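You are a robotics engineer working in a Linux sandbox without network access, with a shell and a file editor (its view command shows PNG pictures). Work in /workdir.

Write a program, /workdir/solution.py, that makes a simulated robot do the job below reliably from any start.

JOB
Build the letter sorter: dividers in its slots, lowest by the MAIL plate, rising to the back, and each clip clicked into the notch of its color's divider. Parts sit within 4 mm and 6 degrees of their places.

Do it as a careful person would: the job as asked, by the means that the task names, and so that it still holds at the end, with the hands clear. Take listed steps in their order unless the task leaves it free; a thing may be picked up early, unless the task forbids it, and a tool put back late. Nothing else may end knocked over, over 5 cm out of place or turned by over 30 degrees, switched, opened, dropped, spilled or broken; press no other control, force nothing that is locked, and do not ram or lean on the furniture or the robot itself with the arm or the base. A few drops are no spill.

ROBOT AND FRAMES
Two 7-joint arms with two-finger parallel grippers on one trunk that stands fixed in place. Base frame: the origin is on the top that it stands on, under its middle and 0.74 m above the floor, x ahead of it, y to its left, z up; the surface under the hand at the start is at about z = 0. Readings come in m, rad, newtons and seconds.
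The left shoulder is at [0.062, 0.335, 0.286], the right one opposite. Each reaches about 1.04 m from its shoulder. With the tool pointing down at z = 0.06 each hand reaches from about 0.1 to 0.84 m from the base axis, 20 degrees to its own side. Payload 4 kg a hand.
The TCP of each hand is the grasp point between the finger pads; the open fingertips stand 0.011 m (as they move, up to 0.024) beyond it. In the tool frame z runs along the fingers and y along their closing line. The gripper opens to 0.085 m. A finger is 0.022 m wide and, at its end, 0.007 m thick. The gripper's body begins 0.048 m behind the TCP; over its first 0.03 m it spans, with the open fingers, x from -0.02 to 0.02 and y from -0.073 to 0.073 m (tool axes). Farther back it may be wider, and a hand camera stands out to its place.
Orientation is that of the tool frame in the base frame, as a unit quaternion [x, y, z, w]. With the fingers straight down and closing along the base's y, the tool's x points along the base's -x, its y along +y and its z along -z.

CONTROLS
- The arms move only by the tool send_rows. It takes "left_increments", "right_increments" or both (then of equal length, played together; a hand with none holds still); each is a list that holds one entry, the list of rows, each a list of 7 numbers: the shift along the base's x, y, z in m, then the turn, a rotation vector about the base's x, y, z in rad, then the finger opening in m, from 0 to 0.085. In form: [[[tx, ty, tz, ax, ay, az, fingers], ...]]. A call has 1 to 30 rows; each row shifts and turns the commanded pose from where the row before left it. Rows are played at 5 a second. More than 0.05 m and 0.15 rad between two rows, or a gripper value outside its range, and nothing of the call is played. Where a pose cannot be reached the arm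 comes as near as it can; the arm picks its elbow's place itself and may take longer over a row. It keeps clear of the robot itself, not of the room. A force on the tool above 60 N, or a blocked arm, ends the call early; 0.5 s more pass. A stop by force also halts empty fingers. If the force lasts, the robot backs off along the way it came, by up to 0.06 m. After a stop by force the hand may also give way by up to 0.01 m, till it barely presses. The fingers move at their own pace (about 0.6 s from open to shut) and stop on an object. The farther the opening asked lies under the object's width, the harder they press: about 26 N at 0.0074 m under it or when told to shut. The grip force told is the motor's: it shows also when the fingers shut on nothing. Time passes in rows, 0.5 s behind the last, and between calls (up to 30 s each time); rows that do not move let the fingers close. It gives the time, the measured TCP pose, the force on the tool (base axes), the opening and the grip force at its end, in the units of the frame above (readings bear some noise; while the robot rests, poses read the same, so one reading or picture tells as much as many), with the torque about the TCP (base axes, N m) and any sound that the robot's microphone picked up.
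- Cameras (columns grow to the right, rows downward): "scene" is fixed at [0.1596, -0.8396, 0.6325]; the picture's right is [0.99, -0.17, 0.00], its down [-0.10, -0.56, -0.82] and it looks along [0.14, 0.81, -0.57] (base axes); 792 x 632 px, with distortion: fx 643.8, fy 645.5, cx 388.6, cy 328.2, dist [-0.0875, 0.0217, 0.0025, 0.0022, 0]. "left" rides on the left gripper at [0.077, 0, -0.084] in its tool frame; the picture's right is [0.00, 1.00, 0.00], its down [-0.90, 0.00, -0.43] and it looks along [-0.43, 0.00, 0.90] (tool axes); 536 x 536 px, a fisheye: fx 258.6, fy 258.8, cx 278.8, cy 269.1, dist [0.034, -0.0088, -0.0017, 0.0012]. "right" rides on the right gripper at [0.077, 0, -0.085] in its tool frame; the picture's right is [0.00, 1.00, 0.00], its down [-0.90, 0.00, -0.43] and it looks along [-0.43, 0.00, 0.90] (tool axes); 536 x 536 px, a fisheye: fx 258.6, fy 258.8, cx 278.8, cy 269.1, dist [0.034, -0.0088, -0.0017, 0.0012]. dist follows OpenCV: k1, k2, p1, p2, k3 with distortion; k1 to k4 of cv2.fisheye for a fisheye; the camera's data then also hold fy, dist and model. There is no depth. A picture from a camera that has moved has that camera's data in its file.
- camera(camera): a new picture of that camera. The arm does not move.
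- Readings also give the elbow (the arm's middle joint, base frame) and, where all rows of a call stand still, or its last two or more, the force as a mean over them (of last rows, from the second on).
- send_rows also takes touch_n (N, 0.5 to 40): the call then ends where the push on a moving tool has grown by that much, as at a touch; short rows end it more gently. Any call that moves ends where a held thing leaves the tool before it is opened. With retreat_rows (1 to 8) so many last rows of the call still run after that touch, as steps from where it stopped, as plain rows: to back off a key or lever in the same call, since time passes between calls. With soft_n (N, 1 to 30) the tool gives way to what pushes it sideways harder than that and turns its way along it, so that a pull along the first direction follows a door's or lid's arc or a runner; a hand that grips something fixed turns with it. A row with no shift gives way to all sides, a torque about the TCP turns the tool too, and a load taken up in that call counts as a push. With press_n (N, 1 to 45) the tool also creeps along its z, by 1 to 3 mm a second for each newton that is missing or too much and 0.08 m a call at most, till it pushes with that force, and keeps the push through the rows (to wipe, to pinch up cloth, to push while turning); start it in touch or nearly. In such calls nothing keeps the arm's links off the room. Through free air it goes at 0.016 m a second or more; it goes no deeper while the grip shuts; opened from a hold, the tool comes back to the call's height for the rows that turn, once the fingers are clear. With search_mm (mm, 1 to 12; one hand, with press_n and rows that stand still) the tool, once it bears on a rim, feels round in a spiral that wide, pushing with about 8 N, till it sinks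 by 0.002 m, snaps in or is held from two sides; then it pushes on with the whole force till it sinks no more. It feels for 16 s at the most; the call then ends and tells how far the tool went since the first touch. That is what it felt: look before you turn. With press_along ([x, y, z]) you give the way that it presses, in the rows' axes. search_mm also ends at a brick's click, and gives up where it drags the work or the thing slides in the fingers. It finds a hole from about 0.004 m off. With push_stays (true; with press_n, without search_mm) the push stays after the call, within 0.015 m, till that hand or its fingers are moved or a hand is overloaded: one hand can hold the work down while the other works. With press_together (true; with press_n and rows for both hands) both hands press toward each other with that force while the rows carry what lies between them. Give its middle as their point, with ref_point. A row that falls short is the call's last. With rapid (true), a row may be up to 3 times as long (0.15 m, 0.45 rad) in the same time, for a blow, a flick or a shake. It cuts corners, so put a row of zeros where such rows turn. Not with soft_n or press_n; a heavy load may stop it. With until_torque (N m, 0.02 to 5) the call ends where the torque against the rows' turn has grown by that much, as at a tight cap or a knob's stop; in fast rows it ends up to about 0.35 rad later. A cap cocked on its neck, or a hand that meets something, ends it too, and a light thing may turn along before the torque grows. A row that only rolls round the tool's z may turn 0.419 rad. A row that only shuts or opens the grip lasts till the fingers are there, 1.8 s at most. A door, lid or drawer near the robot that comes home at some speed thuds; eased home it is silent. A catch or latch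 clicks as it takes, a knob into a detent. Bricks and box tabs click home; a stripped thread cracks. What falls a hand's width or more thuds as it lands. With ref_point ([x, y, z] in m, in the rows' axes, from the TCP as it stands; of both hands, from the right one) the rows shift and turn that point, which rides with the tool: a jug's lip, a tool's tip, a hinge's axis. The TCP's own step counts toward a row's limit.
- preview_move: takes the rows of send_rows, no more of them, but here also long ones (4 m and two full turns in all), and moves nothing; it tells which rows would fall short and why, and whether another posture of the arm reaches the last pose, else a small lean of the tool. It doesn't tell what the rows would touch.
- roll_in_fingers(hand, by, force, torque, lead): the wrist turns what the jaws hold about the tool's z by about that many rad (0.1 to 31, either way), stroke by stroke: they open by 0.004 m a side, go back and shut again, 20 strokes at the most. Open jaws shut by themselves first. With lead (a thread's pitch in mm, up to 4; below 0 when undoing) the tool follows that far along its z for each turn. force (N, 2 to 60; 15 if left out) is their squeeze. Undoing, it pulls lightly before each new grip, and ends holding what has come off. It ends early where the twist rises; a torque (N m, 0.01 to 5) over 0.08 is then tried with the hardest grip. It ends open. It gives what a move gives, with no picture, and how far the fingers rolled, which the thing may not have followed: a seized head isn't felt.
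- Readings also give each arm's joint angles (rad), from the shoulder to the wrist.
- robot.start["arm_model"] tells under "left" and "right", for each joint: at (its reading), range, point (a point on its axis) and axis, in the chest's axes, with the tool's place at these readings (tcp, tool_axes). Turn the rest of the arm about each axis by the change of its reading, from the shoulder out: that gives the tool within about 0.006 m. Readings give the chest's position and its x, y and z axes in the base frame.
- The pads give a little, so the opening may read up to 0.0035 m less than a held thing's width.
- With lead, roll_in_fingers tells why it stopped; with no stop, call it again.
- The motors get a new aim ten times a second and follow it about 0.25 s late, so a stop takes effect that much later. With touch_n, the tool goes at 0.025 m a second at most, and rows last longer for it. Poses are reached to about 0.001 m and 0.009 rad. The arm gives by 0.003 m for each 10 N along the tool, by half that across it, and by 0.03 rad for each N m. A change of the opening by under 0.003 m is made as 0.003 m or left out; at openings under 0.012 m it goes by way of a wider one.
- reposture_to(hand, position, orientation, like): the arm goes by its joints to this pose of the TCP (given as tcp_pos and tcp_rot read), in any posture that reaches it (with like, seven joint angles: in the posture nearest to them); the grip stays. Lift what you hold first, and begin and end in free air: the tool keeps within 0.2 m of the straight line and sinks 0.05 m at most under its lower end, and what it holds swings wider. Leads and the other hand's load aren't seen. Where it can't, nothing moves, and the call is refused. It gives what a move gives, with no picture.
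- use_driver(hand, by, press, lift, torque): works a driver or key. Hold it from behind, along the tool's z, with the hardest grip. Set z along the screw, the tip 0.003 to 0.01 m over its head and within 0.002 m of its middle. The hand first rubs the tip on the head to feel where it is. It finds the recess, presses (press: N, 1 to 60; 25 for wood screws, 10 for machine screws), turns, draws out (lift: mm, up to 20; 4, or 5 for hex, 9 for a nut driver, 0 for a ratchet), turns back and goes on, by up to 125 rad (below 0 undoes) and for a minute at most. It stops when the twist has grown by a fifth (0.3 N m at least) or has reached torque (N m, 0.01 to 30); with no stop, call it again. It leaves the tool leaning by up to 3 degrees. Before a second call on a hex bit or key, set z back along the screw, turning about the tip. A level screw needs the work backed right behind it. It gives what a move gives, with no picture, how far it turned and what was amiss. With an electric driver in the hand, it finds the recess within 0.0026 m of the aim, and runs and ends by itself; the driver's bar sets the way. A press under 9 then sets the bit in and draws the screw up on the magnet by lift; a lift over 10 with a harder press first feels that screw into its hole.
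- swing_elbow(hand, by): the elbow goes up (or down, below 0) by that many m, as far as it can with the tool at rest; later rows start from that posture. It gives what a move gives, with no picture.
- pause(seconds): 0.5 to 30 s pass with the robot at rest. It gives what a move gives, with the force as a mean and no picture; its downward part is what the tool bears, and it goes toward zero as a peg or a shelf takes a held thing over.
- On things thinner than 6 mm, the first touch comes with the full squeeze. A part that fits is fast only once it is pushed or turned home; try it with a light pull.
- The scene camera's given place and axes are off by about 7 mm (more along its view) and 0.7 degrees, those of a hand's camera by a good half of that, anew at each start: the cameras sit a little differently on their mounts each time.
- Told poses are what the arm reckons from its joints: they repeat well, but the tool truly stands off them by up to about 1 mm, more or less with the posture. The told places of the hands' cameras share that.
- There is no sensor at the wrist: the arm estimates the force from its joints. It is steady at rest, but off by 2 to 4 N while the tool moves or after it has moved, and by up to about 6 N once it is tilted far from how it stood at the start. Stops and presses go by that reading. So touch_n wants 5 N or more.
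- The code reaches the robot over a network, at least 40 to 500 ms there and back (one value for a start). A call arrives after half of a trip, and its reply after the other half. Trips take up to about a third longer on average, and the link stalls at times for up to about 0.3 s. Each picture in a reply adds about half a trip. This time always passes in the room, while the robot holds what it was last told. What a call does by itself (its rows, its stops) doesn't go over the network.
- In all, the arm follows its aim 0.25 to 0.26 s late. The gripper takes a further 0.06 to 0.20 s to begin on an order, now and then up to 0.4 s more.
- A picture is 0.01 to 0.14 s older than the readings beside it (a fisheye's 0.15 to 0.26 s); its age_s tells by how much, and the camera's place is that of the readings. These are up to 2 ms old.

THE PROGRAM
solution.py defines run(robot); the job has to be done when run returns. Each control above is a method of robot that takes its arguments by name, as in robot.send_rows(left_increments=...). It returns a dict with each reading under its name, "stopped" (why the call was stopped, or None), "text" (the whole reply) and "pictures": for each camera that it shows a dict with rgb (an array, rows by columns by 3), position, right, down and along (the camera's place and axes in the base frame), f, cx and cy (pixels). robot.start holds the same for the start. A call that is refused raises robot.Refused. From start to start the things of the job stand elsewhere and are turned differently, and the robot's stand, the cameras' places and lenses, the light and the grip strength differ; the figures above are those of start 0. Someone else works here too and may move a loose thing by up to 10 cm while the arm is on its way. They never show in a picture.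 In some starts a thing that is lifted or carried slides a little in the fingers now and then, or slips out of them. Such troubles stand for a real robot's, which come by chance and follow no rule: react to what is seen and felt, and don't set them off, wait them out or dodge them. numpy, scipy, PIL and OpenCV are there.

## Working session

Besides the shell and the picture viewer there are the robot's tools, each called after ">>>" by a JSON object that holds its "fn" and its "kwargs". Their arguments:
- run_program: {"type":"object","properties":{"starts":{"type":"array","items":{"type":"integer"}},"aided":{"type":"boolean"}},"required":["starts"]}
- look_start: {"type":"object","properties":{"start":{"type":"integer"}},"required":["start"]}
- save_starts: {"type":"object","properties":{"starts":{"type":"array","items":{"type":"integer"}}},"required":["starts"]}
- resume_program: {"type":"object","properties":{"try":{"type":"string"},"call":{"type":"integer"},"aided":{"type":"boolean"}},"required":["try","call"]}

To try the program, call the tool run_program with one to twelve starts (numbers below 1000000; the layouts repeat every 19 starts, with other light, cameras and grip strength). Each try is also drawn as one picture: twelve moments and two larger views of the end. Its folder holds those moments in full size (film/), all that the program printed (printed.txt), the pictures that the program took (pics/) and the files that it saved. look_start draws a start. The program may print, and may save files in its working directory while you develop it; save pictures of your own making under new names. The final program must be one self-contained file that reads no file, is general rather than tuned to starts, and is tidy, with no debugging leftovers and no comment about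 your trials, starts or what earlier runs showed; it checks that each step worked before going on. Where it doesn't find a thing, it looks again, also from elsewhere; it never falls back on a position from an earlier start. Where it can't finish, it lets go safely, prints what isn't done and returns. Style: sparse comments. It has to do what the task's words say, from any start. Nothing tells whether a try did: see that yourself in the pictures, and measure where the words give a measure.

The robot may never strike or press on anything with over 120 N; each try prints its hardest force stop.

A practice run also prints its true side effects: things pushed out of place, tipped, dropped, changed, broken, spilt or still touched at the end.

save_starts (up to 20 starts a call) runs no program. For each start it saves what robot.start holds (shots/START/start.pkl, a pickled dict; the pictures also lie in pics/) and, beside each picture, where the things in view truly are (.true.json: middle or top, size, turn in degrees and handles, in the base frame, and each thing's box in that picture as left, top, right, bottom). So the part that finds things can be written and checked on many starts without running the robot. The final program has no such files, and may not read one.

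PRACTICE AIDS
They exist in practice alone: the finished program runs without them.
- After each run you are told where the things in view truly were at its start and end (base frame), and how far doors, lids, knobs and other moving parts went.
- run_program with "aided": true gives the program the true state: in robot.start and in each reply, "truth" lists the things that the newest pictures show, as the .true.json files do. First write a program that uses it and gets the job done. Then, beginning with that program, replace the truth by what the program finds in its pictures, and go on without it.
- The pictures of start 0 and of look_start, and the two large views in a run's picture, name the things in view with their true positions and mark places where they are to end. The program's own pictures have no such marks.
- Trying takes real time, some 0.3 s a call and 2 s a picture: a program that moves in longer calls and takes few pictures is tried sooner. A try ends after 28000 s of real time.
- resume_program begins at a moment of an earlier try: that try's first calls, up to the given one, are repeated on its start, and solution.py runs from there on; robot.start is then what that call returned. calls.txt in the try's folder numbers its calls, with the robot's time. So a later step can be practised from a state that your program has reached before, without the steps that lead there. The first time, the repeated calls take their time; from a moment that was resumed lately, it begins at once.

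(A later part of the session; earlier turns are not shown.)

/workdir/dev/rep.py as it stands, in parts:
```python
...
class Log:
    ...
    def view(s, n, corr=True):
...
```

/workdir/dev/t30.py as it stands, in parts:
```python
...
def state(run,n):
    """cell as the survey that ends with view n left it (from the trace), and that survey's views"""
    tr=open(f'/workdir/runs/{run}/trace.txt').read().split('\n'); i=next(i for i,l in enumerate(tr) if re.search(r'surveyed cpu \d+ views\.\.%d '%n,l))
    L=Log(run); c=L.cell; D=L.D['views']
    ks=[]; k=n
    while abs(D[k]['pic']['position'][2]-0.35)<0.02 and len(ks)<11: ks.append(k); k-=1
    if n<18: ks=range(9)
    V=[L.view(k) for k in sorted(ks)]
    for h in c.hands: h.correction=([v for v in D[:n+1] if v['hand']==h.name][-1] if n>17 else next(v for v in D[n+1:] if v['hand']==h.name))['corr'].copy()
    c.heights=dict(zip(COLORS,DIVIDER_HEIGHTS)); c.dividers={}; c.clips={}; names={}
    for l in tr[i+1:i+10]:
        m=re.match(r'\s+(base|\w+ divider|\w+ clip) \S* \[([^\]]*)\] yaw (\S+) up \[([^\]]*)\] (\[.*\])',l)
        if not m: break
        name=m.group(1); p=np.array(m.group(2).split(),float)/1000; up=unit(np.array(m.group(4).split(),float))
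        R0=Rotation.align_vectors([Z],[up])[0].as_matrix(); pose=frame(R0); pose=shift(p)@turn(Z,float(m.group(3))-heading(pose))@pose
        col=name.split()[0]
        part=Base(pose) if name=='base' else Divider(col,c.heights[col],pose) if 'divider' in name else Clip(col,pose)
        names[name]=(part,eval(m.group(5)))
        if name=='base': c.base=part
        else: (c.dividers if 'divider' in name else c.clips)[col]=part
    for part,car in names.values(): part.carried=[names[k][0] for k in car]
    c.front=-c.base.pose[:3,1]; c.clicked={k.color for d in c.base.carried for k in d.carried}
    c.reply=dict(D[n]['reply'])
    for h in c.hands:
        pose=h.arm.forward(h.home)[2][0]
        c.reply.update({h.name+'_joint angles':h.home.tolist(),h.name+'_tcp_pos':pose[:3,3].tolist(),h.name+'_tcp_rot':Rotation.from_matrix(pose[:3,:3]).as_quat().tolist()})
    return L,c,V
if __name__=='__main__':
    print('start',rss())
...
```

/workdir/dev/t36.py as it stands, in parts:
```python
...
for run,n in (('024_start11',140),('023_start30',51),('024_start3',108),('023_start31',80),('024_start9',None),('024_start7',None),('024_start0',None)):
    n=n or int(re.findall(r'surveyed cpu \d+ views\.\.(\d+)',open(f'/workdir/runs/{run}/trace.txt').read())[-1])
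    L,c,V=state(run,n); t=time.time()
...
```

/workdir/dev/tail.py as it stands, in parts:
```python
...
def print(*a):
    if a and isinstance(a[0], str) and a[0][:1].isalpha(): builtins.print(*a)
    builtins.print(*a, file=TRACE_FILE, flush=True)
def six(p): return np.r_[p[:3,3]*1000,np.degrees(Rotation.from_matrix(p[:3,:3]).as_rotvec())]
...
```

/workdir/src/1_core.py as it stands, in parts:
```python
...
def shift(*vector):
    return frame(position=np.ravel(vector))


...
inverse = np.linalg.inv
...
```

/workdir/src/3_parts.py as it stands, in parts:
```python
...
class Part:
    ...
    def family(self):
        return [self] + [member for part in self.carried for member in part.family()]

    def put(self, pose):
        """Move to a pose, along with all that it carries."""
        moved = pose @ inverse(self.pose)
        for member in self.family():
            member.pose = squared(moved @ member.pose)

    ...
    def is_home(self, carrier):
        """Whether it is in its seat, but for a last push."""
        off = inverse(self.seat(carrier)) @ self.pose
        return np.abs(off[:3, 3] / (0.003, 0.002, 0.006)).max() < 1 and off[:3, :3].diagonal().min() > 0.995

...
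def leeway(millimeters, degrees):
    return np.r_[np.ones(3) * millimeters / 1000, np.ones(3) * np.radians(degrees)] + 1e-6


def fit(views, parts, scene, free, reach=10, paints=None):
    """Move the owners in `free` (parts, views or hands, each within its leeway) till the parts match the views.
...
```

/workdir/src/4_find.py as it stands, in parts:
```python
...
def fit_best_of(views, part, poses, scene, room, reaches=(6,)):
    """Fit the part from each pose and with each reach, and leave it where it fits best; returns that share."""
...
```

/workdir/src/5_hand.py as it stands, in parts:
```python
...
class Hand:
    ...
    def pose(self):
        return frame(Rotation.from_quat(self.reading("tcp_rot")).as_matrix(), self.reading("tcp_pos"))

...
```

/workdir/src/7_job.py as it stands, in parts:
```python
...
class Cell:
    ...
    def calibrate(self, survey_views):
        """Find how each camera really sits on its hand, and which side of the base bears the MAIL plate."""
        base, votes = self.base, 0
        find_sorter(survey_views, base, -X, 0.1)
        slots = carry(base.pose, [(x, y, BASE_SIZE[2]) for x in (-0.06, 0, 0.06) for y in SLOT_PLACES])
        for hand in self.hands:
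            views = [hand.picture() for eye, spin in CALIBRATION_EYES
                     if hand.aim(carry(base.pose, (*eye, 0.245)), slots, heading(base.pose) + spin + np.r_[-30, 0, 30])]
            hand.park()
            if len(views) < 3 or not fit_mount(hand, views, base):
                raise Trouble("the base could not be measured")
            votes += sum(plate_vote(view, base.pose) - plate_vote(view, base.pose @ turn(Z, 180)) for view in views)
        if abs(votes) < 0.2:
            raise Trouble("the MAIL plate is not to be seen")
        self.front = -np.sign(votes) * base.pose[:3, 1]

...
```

View /workdir/tmp/a.png

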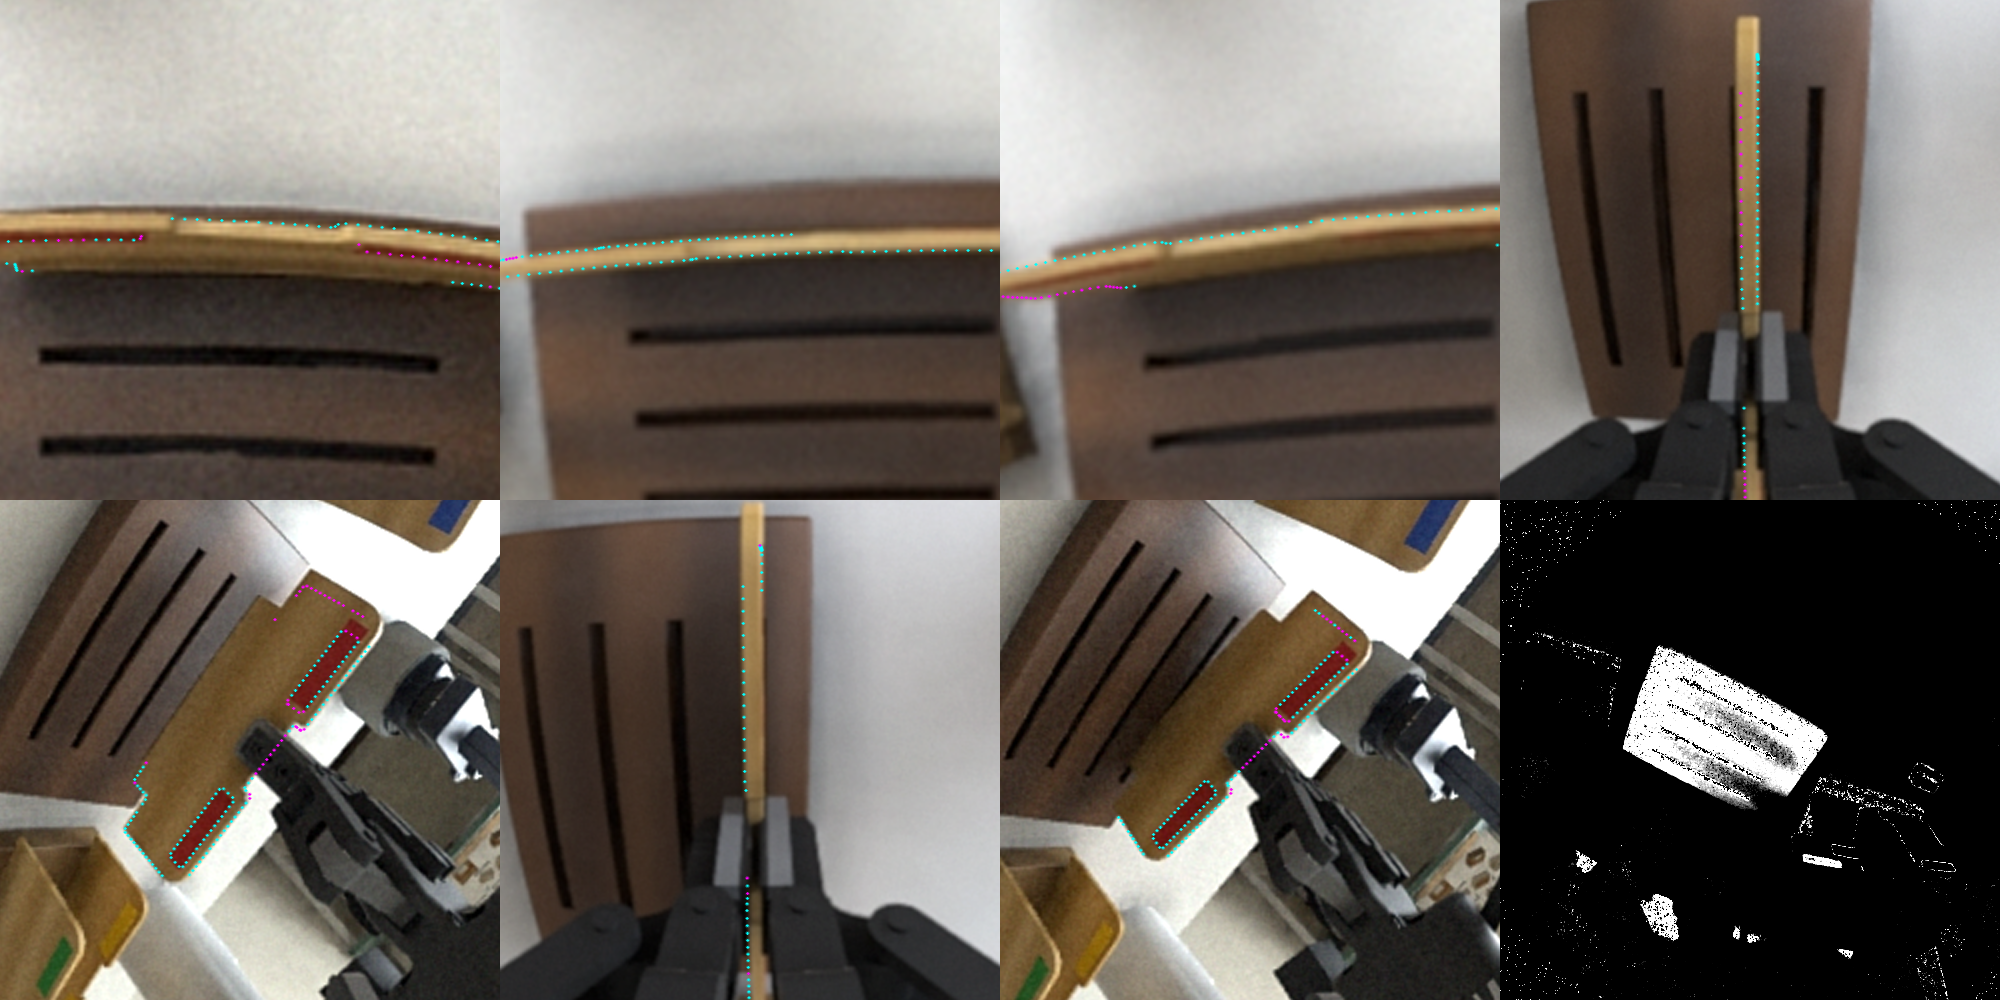

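```bash
cd /workdir/dev && cat > t58.py <<'EOF'
exec(open('t30.py').read().split("if __name__")[0])
import sys,time
for run in sys.argv[1:]:
    if not os.path.exists(f'/workdir/runs/{run}/log.pkl'): continue
    ns=[int(n) for n in re.findall(r'surveyed cpu \d+ views\.\.(\d+) ',open(f'/workdir/runs/{run}/trace.txt').read())][1:]
    for n in {ns[0],ns[-1]}:
        L,c,V=state(run,n); base=c.base
        if not base.carried: continue
        near=sorted(V,key=lambda view: np.linalg.norm((view.eye - base.pose[:3, 3])[:2]))
        fit(near[:6], base.family(), base.family(), {view: leeway(1, 0.15) for view in near[:6]}, 4)
        out='%s %d '%(run,n); t=time.time()
        for d in base.carried:
            seat=d.seat(base); d.put(seat)
            s0=fit(near[:2],[d],base.family(),{d:leeway(0.3,0.2)},6)[0]; keep=d.pose
            s1=fit_best_of(near[:6],d,[keep,seat@shift(0,0,0.008)],base.family(),leeway(2,2))
            out+='| %.2f %.2f %s %s'%(s0,s1,np.round(six(inverse(seat)@d.pose)[[0,1,2,4]],1),'' if d.is_home(base) else 'AWAY'); d.put(keep)
        print(out,'%.0fs'%(time.time()-t),flush=True)
EOF
R=$(ls -d ../runs/032_start{32,34,36,38,40,45,49} ../runs/023_* ../runs/024_* ../runs/028_* | xargs -n1 basename); echo $R | xargs -n 13 -P 2 timeout 240 python t58.py
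```

```text
023_start30 51 | 0.68 0.61 [ 0.3  0.8 -2.1  0.6] | 0.94 0.93 [-0.  -0.8 -0.4  0.4] | 0.95 0.81 [-0.5  0.5  0.9 -0. ] | 0.61 0.78 [-0.3  0.4  0.7 -0.2]  2s
024_start9 123 | 0.79 0.75 [-0.5 -0.   0.4 -0.9] | 0.94 0.85 [0.1 0.2 2.4 0.2] | 0.86 0.81 [ 0.   0.3  2.8 -0.1] | 0.92 0.92 [ 0.2 -0.2 -0.2 -0. ]  2s
024_start9 51 | 0.78 0.74 [ 0.1  0.5 -1.5 -0.3] | 0.92 0.92 [ 0.1  0.1  2.3 -0.3] | 0.87 0.79 [ 0.1 -0.   0.5 -0. ] | 0.91 0.90 [ 0.2  0.2 -0.1  0. ]  2s
023_start30 95 | 0.51 0.44 [ 0.2 -1.1  5.1  0.6] | 0.89 0.80 [ 0.4 -0.3 -0.2  0.3] | 0.81 0.81 [ 0.1  0.9 -0.4  0. ] | 0.78 0.78 [-0.2  0.  -0.1 -0.2]  2s
028_start1 80 | 0.95 0.84 [ 0.  -0.1 -0.5  0.4] | 0.95 0.74 [0.1 0.3 6.5 0.6] AWAY 1s
028_start1 47 | 0.67 0.61 [-0.  -0.2 -0.3 -0.1] | 0.94 0.67 [ 0.1 -0.2  0.1 -0.3]  1s
028_start11 41 | 0.68 0.60 [-0.1  0.3 -2.3  0.2] | 0.94 0.88 [ 0.4 -0.4  0.5  0.2]  1s
023_start31 80 | 0.82 0.73 [-0.4  0.2 -0.7  0.2] | 0.88 0.79 [-0.3  0.2  3.4 -0.2] | 0.66 0.78 [ 0.   0.1  0.3 -0.2] | 0.85 0.88 [-0.5  0.3  0.3 -0.2]  2s
023_start31 51 | 0.78 0.70 [-0.1  0.1 -0.2 -0.3] | 0.94 0.93 [-0.2  0.2  1.4  0.1] | 0.80 0.83 [-0.7  0.2  0.4 -0.3] | 0.85 0.89 [ 0.   0.3 -0.2 -0. ]  2s
028_start11 151 | 0.89 0.74 [-0.9  0.3 -2.1  0.4] | 0.88 0.89 [ 0.3 -0.4  3.2  0. ] | 0.69 0.79 [-0.1  0.   1.6  0.2] | 0.82 0.90 [-0.  -0.2 -0.   0. ]  2s
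024_start0 57 | 0.68 0.62 [-0.1  0.3 -1.   0.2] | 0.91 0.84 [-0.   0.5  0.2 -0.5] | 0.95 0.76 [-0.3  0.2  0.1  0.6] | 0.70 0.75 [-0.3  0.3  0.   0. ]  2s
028_start2 112 | 0.85 0.76 [ 0.1  0.6 -2.7  1.1] | 0.96 0.90 [ 0.3 -0.6  0.7  0.6] | 0.93 0.88 [ 0.1  0.4  0.3 -0.1]  1s
028_start2 35 | 0.68 0.73 [-0.2 -0.1  1.1 -0.2]  0s
024_start0 185 | 0.59 0.56 [-0.2 -0.1 -0.2  0.1] | 0.77 0.77 [-0.4  0.3 -0.2 -0.5] | 0.69 0.76 [-0.5  0.3 -0.5  0.3] | 0.82 0.81 [-0.5 -0.1  1.1  0. ]  2s
028_start3 51 | 0.82 0.68 [ 0.2  0.2 -1.1  0. ] | 0.86 0.88 [-0.2  0.3  0.6 -0.1] | 0.89 0.83 [-0.6  0.3  2.3 -0.6] | 0.61 0.87 [-0.4  0.5  0.3 -0.1]  2s
028_start3 143 | 0.67 0.69 [ 0.  -0.3 -0.2 -0.4] | 0.89 0.82 [-0.4 -0.5  1.2 -0.3] | 0.69 0.86 [-0.5 -0.5 -0.1 -0. ] | 0.80 0.84 [0.7 0.2 3.9 0.3]  2s
024_start11 152 | 0.88 0.73 [-0.8  0.2 -2.3  0.1] | 0.87 0.89 [-0.1 -0.3  3.5  0.1] | 0.62 0.72 [-0.1  0.1  1.5  0.5] | 0.76 0.84 [-0.2  0.1 -0.2 -0. ]  2s
028_start4 41 | 0.78 0.66 [-0.1  0.2 -0.6  0.1] | 0.94 0.92 [-0.4  0.5  0.6 -0.2]  1s
024_start11 51 | 0.79 0.67 [ 0.6  0.6 -2.1  0.2] | 0.93 0.94 [-0.1 -0.5 -0.8  0.5] | 0.81 0.75 [-0.5  0.   0.2  0.2] | 0.66 0.81 [ 0.1  0.2 -0.1 -0.1]  2s
028_start4 101 | 0.53 0.56 [-0.3  0.2 -2.4  0.1] | 0.89 0.80 [ 0.1 -0.1  2.2 -0.5] | 0.78 0.60 [-0.1  0.1  0.6  0.3] | 0.86 0.88 [-0.4 -0.  -0.1 -0.3]  3s
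024_start3 51 | 0.79 0.74 [-0.4  0.1 -1.1 -0.5] | 0.90 0.90 [-0.2  0.3  1.7 -0.4] | 0.94 0.82 [-0.8  0.4  2.  -0.8] | 0.62 0.88 [-0.5  0.4 -0.1 -0.2]  2s
028_start6 41 | 0.78 0.69 [-0.2 -0.   3.1 -0.4] | 0.93 0.93 [ 0.1 -0.2  1.2 -0.2]  1s
028_start6 84 | 0.78 0.77 [0.5 0.5 0.1 0.9] | 0.84 0.84 [ 0.3  0.3  2.7 -0.1]  1s
024_start3 125 | 0.96 0.87 [ 0.3 -0.5  1.4  0.2] | 0.92 0.82 [-0.6  0.7  2.5 -0.3] | 0.86 0.92 [-0.4  0.6  0.  -0.1] | 0.78 0.72 [ 0.  -0.7  1.8 -0.1]  2s
024_start4 41 | 0.78 0.68 [-0.4  0.1 -0.7 -0. ] | 0.91 0.88 [ 0.6 -0.4  2.5  0.6]  1s
028_start7 113 | 0.84 0.72 [ 0.1 -0.2 -1.9  0.8] | 0.26 0.84 [-0.3 -2.9  0.9  0. ] AWAY| 0.29 0.78 [-0.  -3.7  0.7  0.2] AWAY| 0.86 0.90 [-0.3 -0.5 -0.1  0.1]  2s
028_start7 51 | 0.68 0.60 [-0.1 -1.   5.8 -0.3] | 0.92 0.89 [ 0.1 -0.2 -0.4 -0.1] | 0.95 0.81 [-0.4  0.1  0.6  0.4] | 0.27 0.89 [-0.5  4.7 -3.1  0.1] AWAY 2s
024_start4 177 | 0.91 0.70 [-0.2 -0.1 -0.9  0.3] | 0.88 0.79 [ 0.2 -0.   2.7 -0. ] | 0.73 0.85 [-0.1 -0.2  0.1  0.2] | 0.87 0.88 [ 0.1 -0.2 -0.4  0.1]  2s
028_start9 51 | 0.78 0.74 [ 0.3  0.5 -1.8 -0.1] | 0.91 0.91 [-0.1  0.1  2.4 -1.3] | 0.90 0.85 [0.4 0.  0.6 0. ] | 0.90 0.91 [ 0.4  0.3  0.1 -0.1]  2s
024_start5 112 | 0.75 0.71 [ 0.4  0.2 -0.8 -0.1] | 0.88 0.89 [ 0.2 -0.2  1.7  0.4] | 0.92 0.86 [-0.4  0.5  1.8 -0.7] | 0.80 0.92 [ 0.2 -0.1  0.   0.2]  2s
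024_start5 35 | 0.74 0.77 [ 0.   0.2 -0.1  0.3]  0s
024_start6 41 | 0.81 0.69 [-0.1  0.   0.  -0.3] | 0.94 0.95 [-0.   0.3  1.2 -0.1]  1s
028_start9 135 | 0.74 0.75 [ 0.2  0.3 -0.8 -0.1] | 0.82 0.79 [-0.2  0.5  2.8 -0.6] | 0.85 0.89 [0.3 0.5 0.1 0.1] | 0.88 0.87 [ 0.  -0.4  3.   0.3]  2s
032_start32 51 | 0.83 0.76 [-0.3  0.4 -0.7  0.1] | 0.94 0.91 [-0.5  0.4  3.2 -0.4] | 0.88 0.84 [-0.1  0.5  2.   0.7] | 0.83 0.94 [-0.3  0.4  0.3  0. ]  2s
024_start6 129 | 0.75 0.72 [ 0.1  0.1 -0.7 -0. ] | 0.91 0.85 [-0.3  0.5  0.6  0. ] | 0.90 0.78 [-0.2  0.3  2.8  0.5] | 0.74 0.87 [-0.5  0.1 -0.2  0. ]  2s
024_start7 41 | 0.68 0.60 [ 0.2  0.6 -1.5  1. ] | 0.95 0.94 [-0.1 -0.   4.1  0.1]  1s
032_start32 101 | 0.51 0.47 [-0.4 -0.9  5.8  0.2] | 0.76 0.81 [-0.7  0.   2.2 -0.5] | 0.76 0.80 [-0.1  0.2  2.8 -0.1] | 0.77 0.87 [-0.2  0.1  0.1 -0. ]  2s
024_start7 170 | 0.40 0.46 [ 0.2  0.2 -1.  -0.2] | 0.89 0.89 [ 0.3 -0.3 -0.3  0.2] | 0.79 0.81 [-0.1 -0.5 -0.6  0.2] | 0.84 0.84 [-0.1  0.1  0.2  0.1]  2s
032_start34 88 | 0.89 0.63 [-0.3  0.2 -1.  -0.1] | 0.72 0.69 [-0.6  0.1  2.3 -0.8] | 0.80 0.80 [-0.7  0.5  1.5 -0.3] | 0.93 0.89 [ 0.3  0.  -0.  -0. ]  2s
032_start34 51 | 0.77 0.71 [ 0.4  0.3 -0.8  0. ] | 0.94 0.89 [0.  0.3 3.3 0.1] | 0.80 0.77 [-0.1  0.4  2.1 -0.6] | 0.90 0.90 [-0.1  0.5 -0.   0.2]  2s
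024_start8 99 | 0.59 0.48 [-0.   0.3 -1.  -0.5] | 0.91 0.86 [ 0.3 -0.1 -0.2 -0. ] | 0.86 0.80 [-0.5  0.3 -0.   0.2] | 0.88 0.83 [ 0.2 -0.2 -0.  -0. ]  2s
032_start36 82 | 0.88 0.58 [-0.3 -0.1 -1.   0.4] | 0.73 0.75 [-0.6 -0.   2.3 -0.7] | 0.77 0.79 [-0.  -0.1  0.6 -0.2] | 0.89 0.91 [ 0.  -0.4 -0.2 -0.3]  2s
032_start40 99 | 0.52 0.46 [ 0.   0.6 -1.3  0.7] | 0.77 0.78 [ 0.  -0.7 -0.2  0.6] | 0.63 0.70 [ 0.4  0.8 -0.8 -0. ] | 0.80 0.78 [0.4 0.3 1.2 0.3]  2s
032_start36 51 | 0.71 0.65 [ 0.   0.1 -1.4 -0.8] | 0.92 0.92 [-0.3 -0.1  2.6 -0.5] | 0.94 0.82 [ 0.  -0.5  1.5 -0.7] | 0.65 0.87 [-0.5 -0.1  0.1  0. ]  2s
032_start40 51 | 0.76 0.64 [ 0.3  0.6 -2.5  0.5] | 0.87 0.80 [-0.2 -0.3  4.5 -0.2] | 0.83 0.72 [0.1 0.6 0.6 0.2] | 0.74 0.79 [-0.2  0.5  0.1  0. ]  2s
032_start38 51 | 0.72 0.66 [-0.9 -0.7  5.5 -0.5] | 0.91 0.85 [-0.4  0.5  0.1 -0.5] | 0.95 0.76 [-0.2  0.2  0.6  0.5] | 0.73 0.74 [-0.4  0.5  2.2 -0.3]  2s
032_start45 51 | 0.78 0.61 [ 0.2  0.6 -1.5  0.7] | 0.92 0.89 [ 0.2 -0.8 -2.6 -0.2] | 0.94 0.78 [-0.1  0.1  0.3  0. ] | 0.66 0.80 [-0.2  0.2  0.1 -0. ]  2s
032_start38 101 | 0.57 0.52 [-0.3  0.3 -0.7 -0.4] | 0.83 0.85 [-0.2  0.3 -0.2 -0.4] | 0.75 0.71 [-0.2  0.5 -0.1 -0.3] | 0.82 0.82 [-0.3  0.1  1.3 -0. ]  3s
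032_start45 85 | 0.88 0.59 [-0.5  0.7 -0.5  0.2] | 0.89 0.84 [ 0.5 -0.2  3.7 -0. ] | 0.63 0.72 [ 0.2  0.3  0.9 -0.1] | 0.90 0.90 [-0.   0.4 -0.2  0.2]  2s
032_start49 98 | 0.56 0.45 [-0.2  0.  -1.6  0.6] | 0.76 0.76 [ 0.2 -0.2 -0.3  0.2] | 0.82 0.70 [-0.5 -0.5  0.1  0.6] | 0.71 0.77 [ 0.2 -0.2  1.1  0.2]  2s
032_start49 51 | 0.68 0.63 [ 0.7  0.6 -2.   0.9] | 0.90 0.80 [-0.  -0.6  0.2  0.3] | 0.95 0.82 [-0.2 -0.1  0.2  0. ] | 0.61 0.82 [-0.1  0.4  0.  -0.1]  2s
```

```bash
cd /workdir && sed -i 's/if len(views) < 3 or not fit_mount/if len(views) < 2 or not fit_mount/' src/7_job.py && grep -B14 -A16 "did not close" runs/032_start38/trace.txt | grep -v "divider 0\.\|other posture" | cut -c1-170; for r in runs/032_start{32,34,36,38,40,45,49}; do echo $r $(grep -c "no travel\|refused\|cannot reach\|no look" $r/trace.txt) $(grep "search\|in slot False\|SLIP" $r/trace.txt | cut -c1-60); done
```

```text
       settle [0.3, -0.1, -0.1, 0.2, -0.2, 0.3]
       feel 16.5 of 21.0 off [0.0, 0.1, 3.6] 
       press True off [-0.4, 0.2, -1.0] [-1.2, 1.5, 9.3]
       press True off [-0.4, 0.2, -1.0] [-1.2, 1.5, 9.3]
   697 mount_clip yellow clip yellow divider
       plans 0 cpu 0.0 []
       plans 7 cpu 0.6 [(3.51, 'right', [-17.0, 21.0, 0.0], 45, [0.16, -0.49, 0.01])]
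      fit#57 [59] yellow clip 0.90 [-0.1, -0.0, 0.1, 0.0, 0.6, 0.0]
      fit#58 [59] yellow clip 0.90 [-0.1, -0.0, 0.1, 0.0, 0.4, 0.0]
      fit#59 [60] yellow clip 0.88 [0.4, -0.3, -0.1, -0.0, -0.2, -0.0]
      fit#60 [60] yellow clip 0.89 [0.4, -0.3, -0.1, 0.0, -0.2, -0.0]
       settle [-0.1, 0.1, 0.1, -0.0, -0.1, 0.2]
       settle [-0.0, -0.2, 0.1, -0.1, -0.1, 0.2]
       shut to 13.0 reads 13.1 [3.3, -2.2, -0.5]
Looking again: the fingers did not close on the yellow clip.
   730 back_off 
   837 surveyed cpu 12 views..71 corr [[0.1, 2.2, -2.0, -0.3, 0.3, -0.3], [-0.6, -3.1, -0.5, -0.3, -0.2, 0.2]]
        base  [211.9  90.    1.1] yaw -90.1 up [-0.  0.  1.] ['red divider', 'yellow divider', 'green divider', 'blue divider']
        red clip  [169.8  89.9  69.6] yaw 90.0 up [0. 0. 1.] []
        yellow clip  [ 160.8 -447.     6.8] yaw 88.2 up [ 0.  1. -0.] []
        green clip  [ 250.1 -398.8    6.6] yaw 121.9 up [ 0.  1. -0.] []
        blue clip  [ 195.6 -269.3    6.7] yaw 73.3 up [ 0. -1. -0.] []
   837 mount_clip yellow clip yellow divider
       plans 4 cpu 0.5 [(1.12, 'right', [0.0, 19.0, 15.0], 45, [0.3, -0.25, 0.01])]
      fit#61 [72] yellow clip 0.90 [0.6, -0.1, -0.4, 0.0, 0.3, 0.0]
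      fit#62 [72] yellow clip 0.89 [0.6, -0.1, -0.4, 0.0, 0.3, 0.0]
runs/032_start32 3
runs/032_start34 5
runs/032_start36 4 search 15.4 off [1.3, 0.4, -1.3] search 13.7 off [2.1, 0.0, -1.5] it sank and bears
runs/032_start38 3 search 14.4 off [-1.3, 0.1, -1.5] it sank and bears search 3.6 off [-1.1, 0.6, -0.0] snap it sank and bea
runs/032_start40 3 search 14.1 off [-0.1, 0.2, 0.1] it sank and bears search 13.8 off [0.4, 0.4, 0.5] search 12.8 off [0.1, 0.2, -0.2] it sank and bears search 13.3 off [1.1, 0.1, -0.9] it sank and bears
runs/032_start45 4
runs/032_start49 5 search 14.6 off [-0.7, 0.4, -1.6] SLIP at 872.1 green clip tcp [ 197. -219. 182.] from
```

```bash
cd /workdir && cat dev/build.sh && dev/build.sh final && wc solution.py && awk 'length>120' solution.py | head && python -c "import ast,sys;ast.parse(open('solution.py').read())" && (python -m pyflakes solution.py || true)
```

```text
#!/bin/bash
cd /workdir
if [ "$1" = final ]; then cat src/*.py > solution.py; else cat src/*.py dev/tail.py > solution.py; fi
shift
for a in "$@"; do if [ -f "$a" ]; then cat "$a" >> solution.py; else echo "$a" >> solution.py; fi; done
python -c "import runpy; runpy.run_path('solution.py')" && wc -l solution.py
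1867 solution.py
 1867 11073 95292 solution.py
python3.13: No module named pyflakes
```

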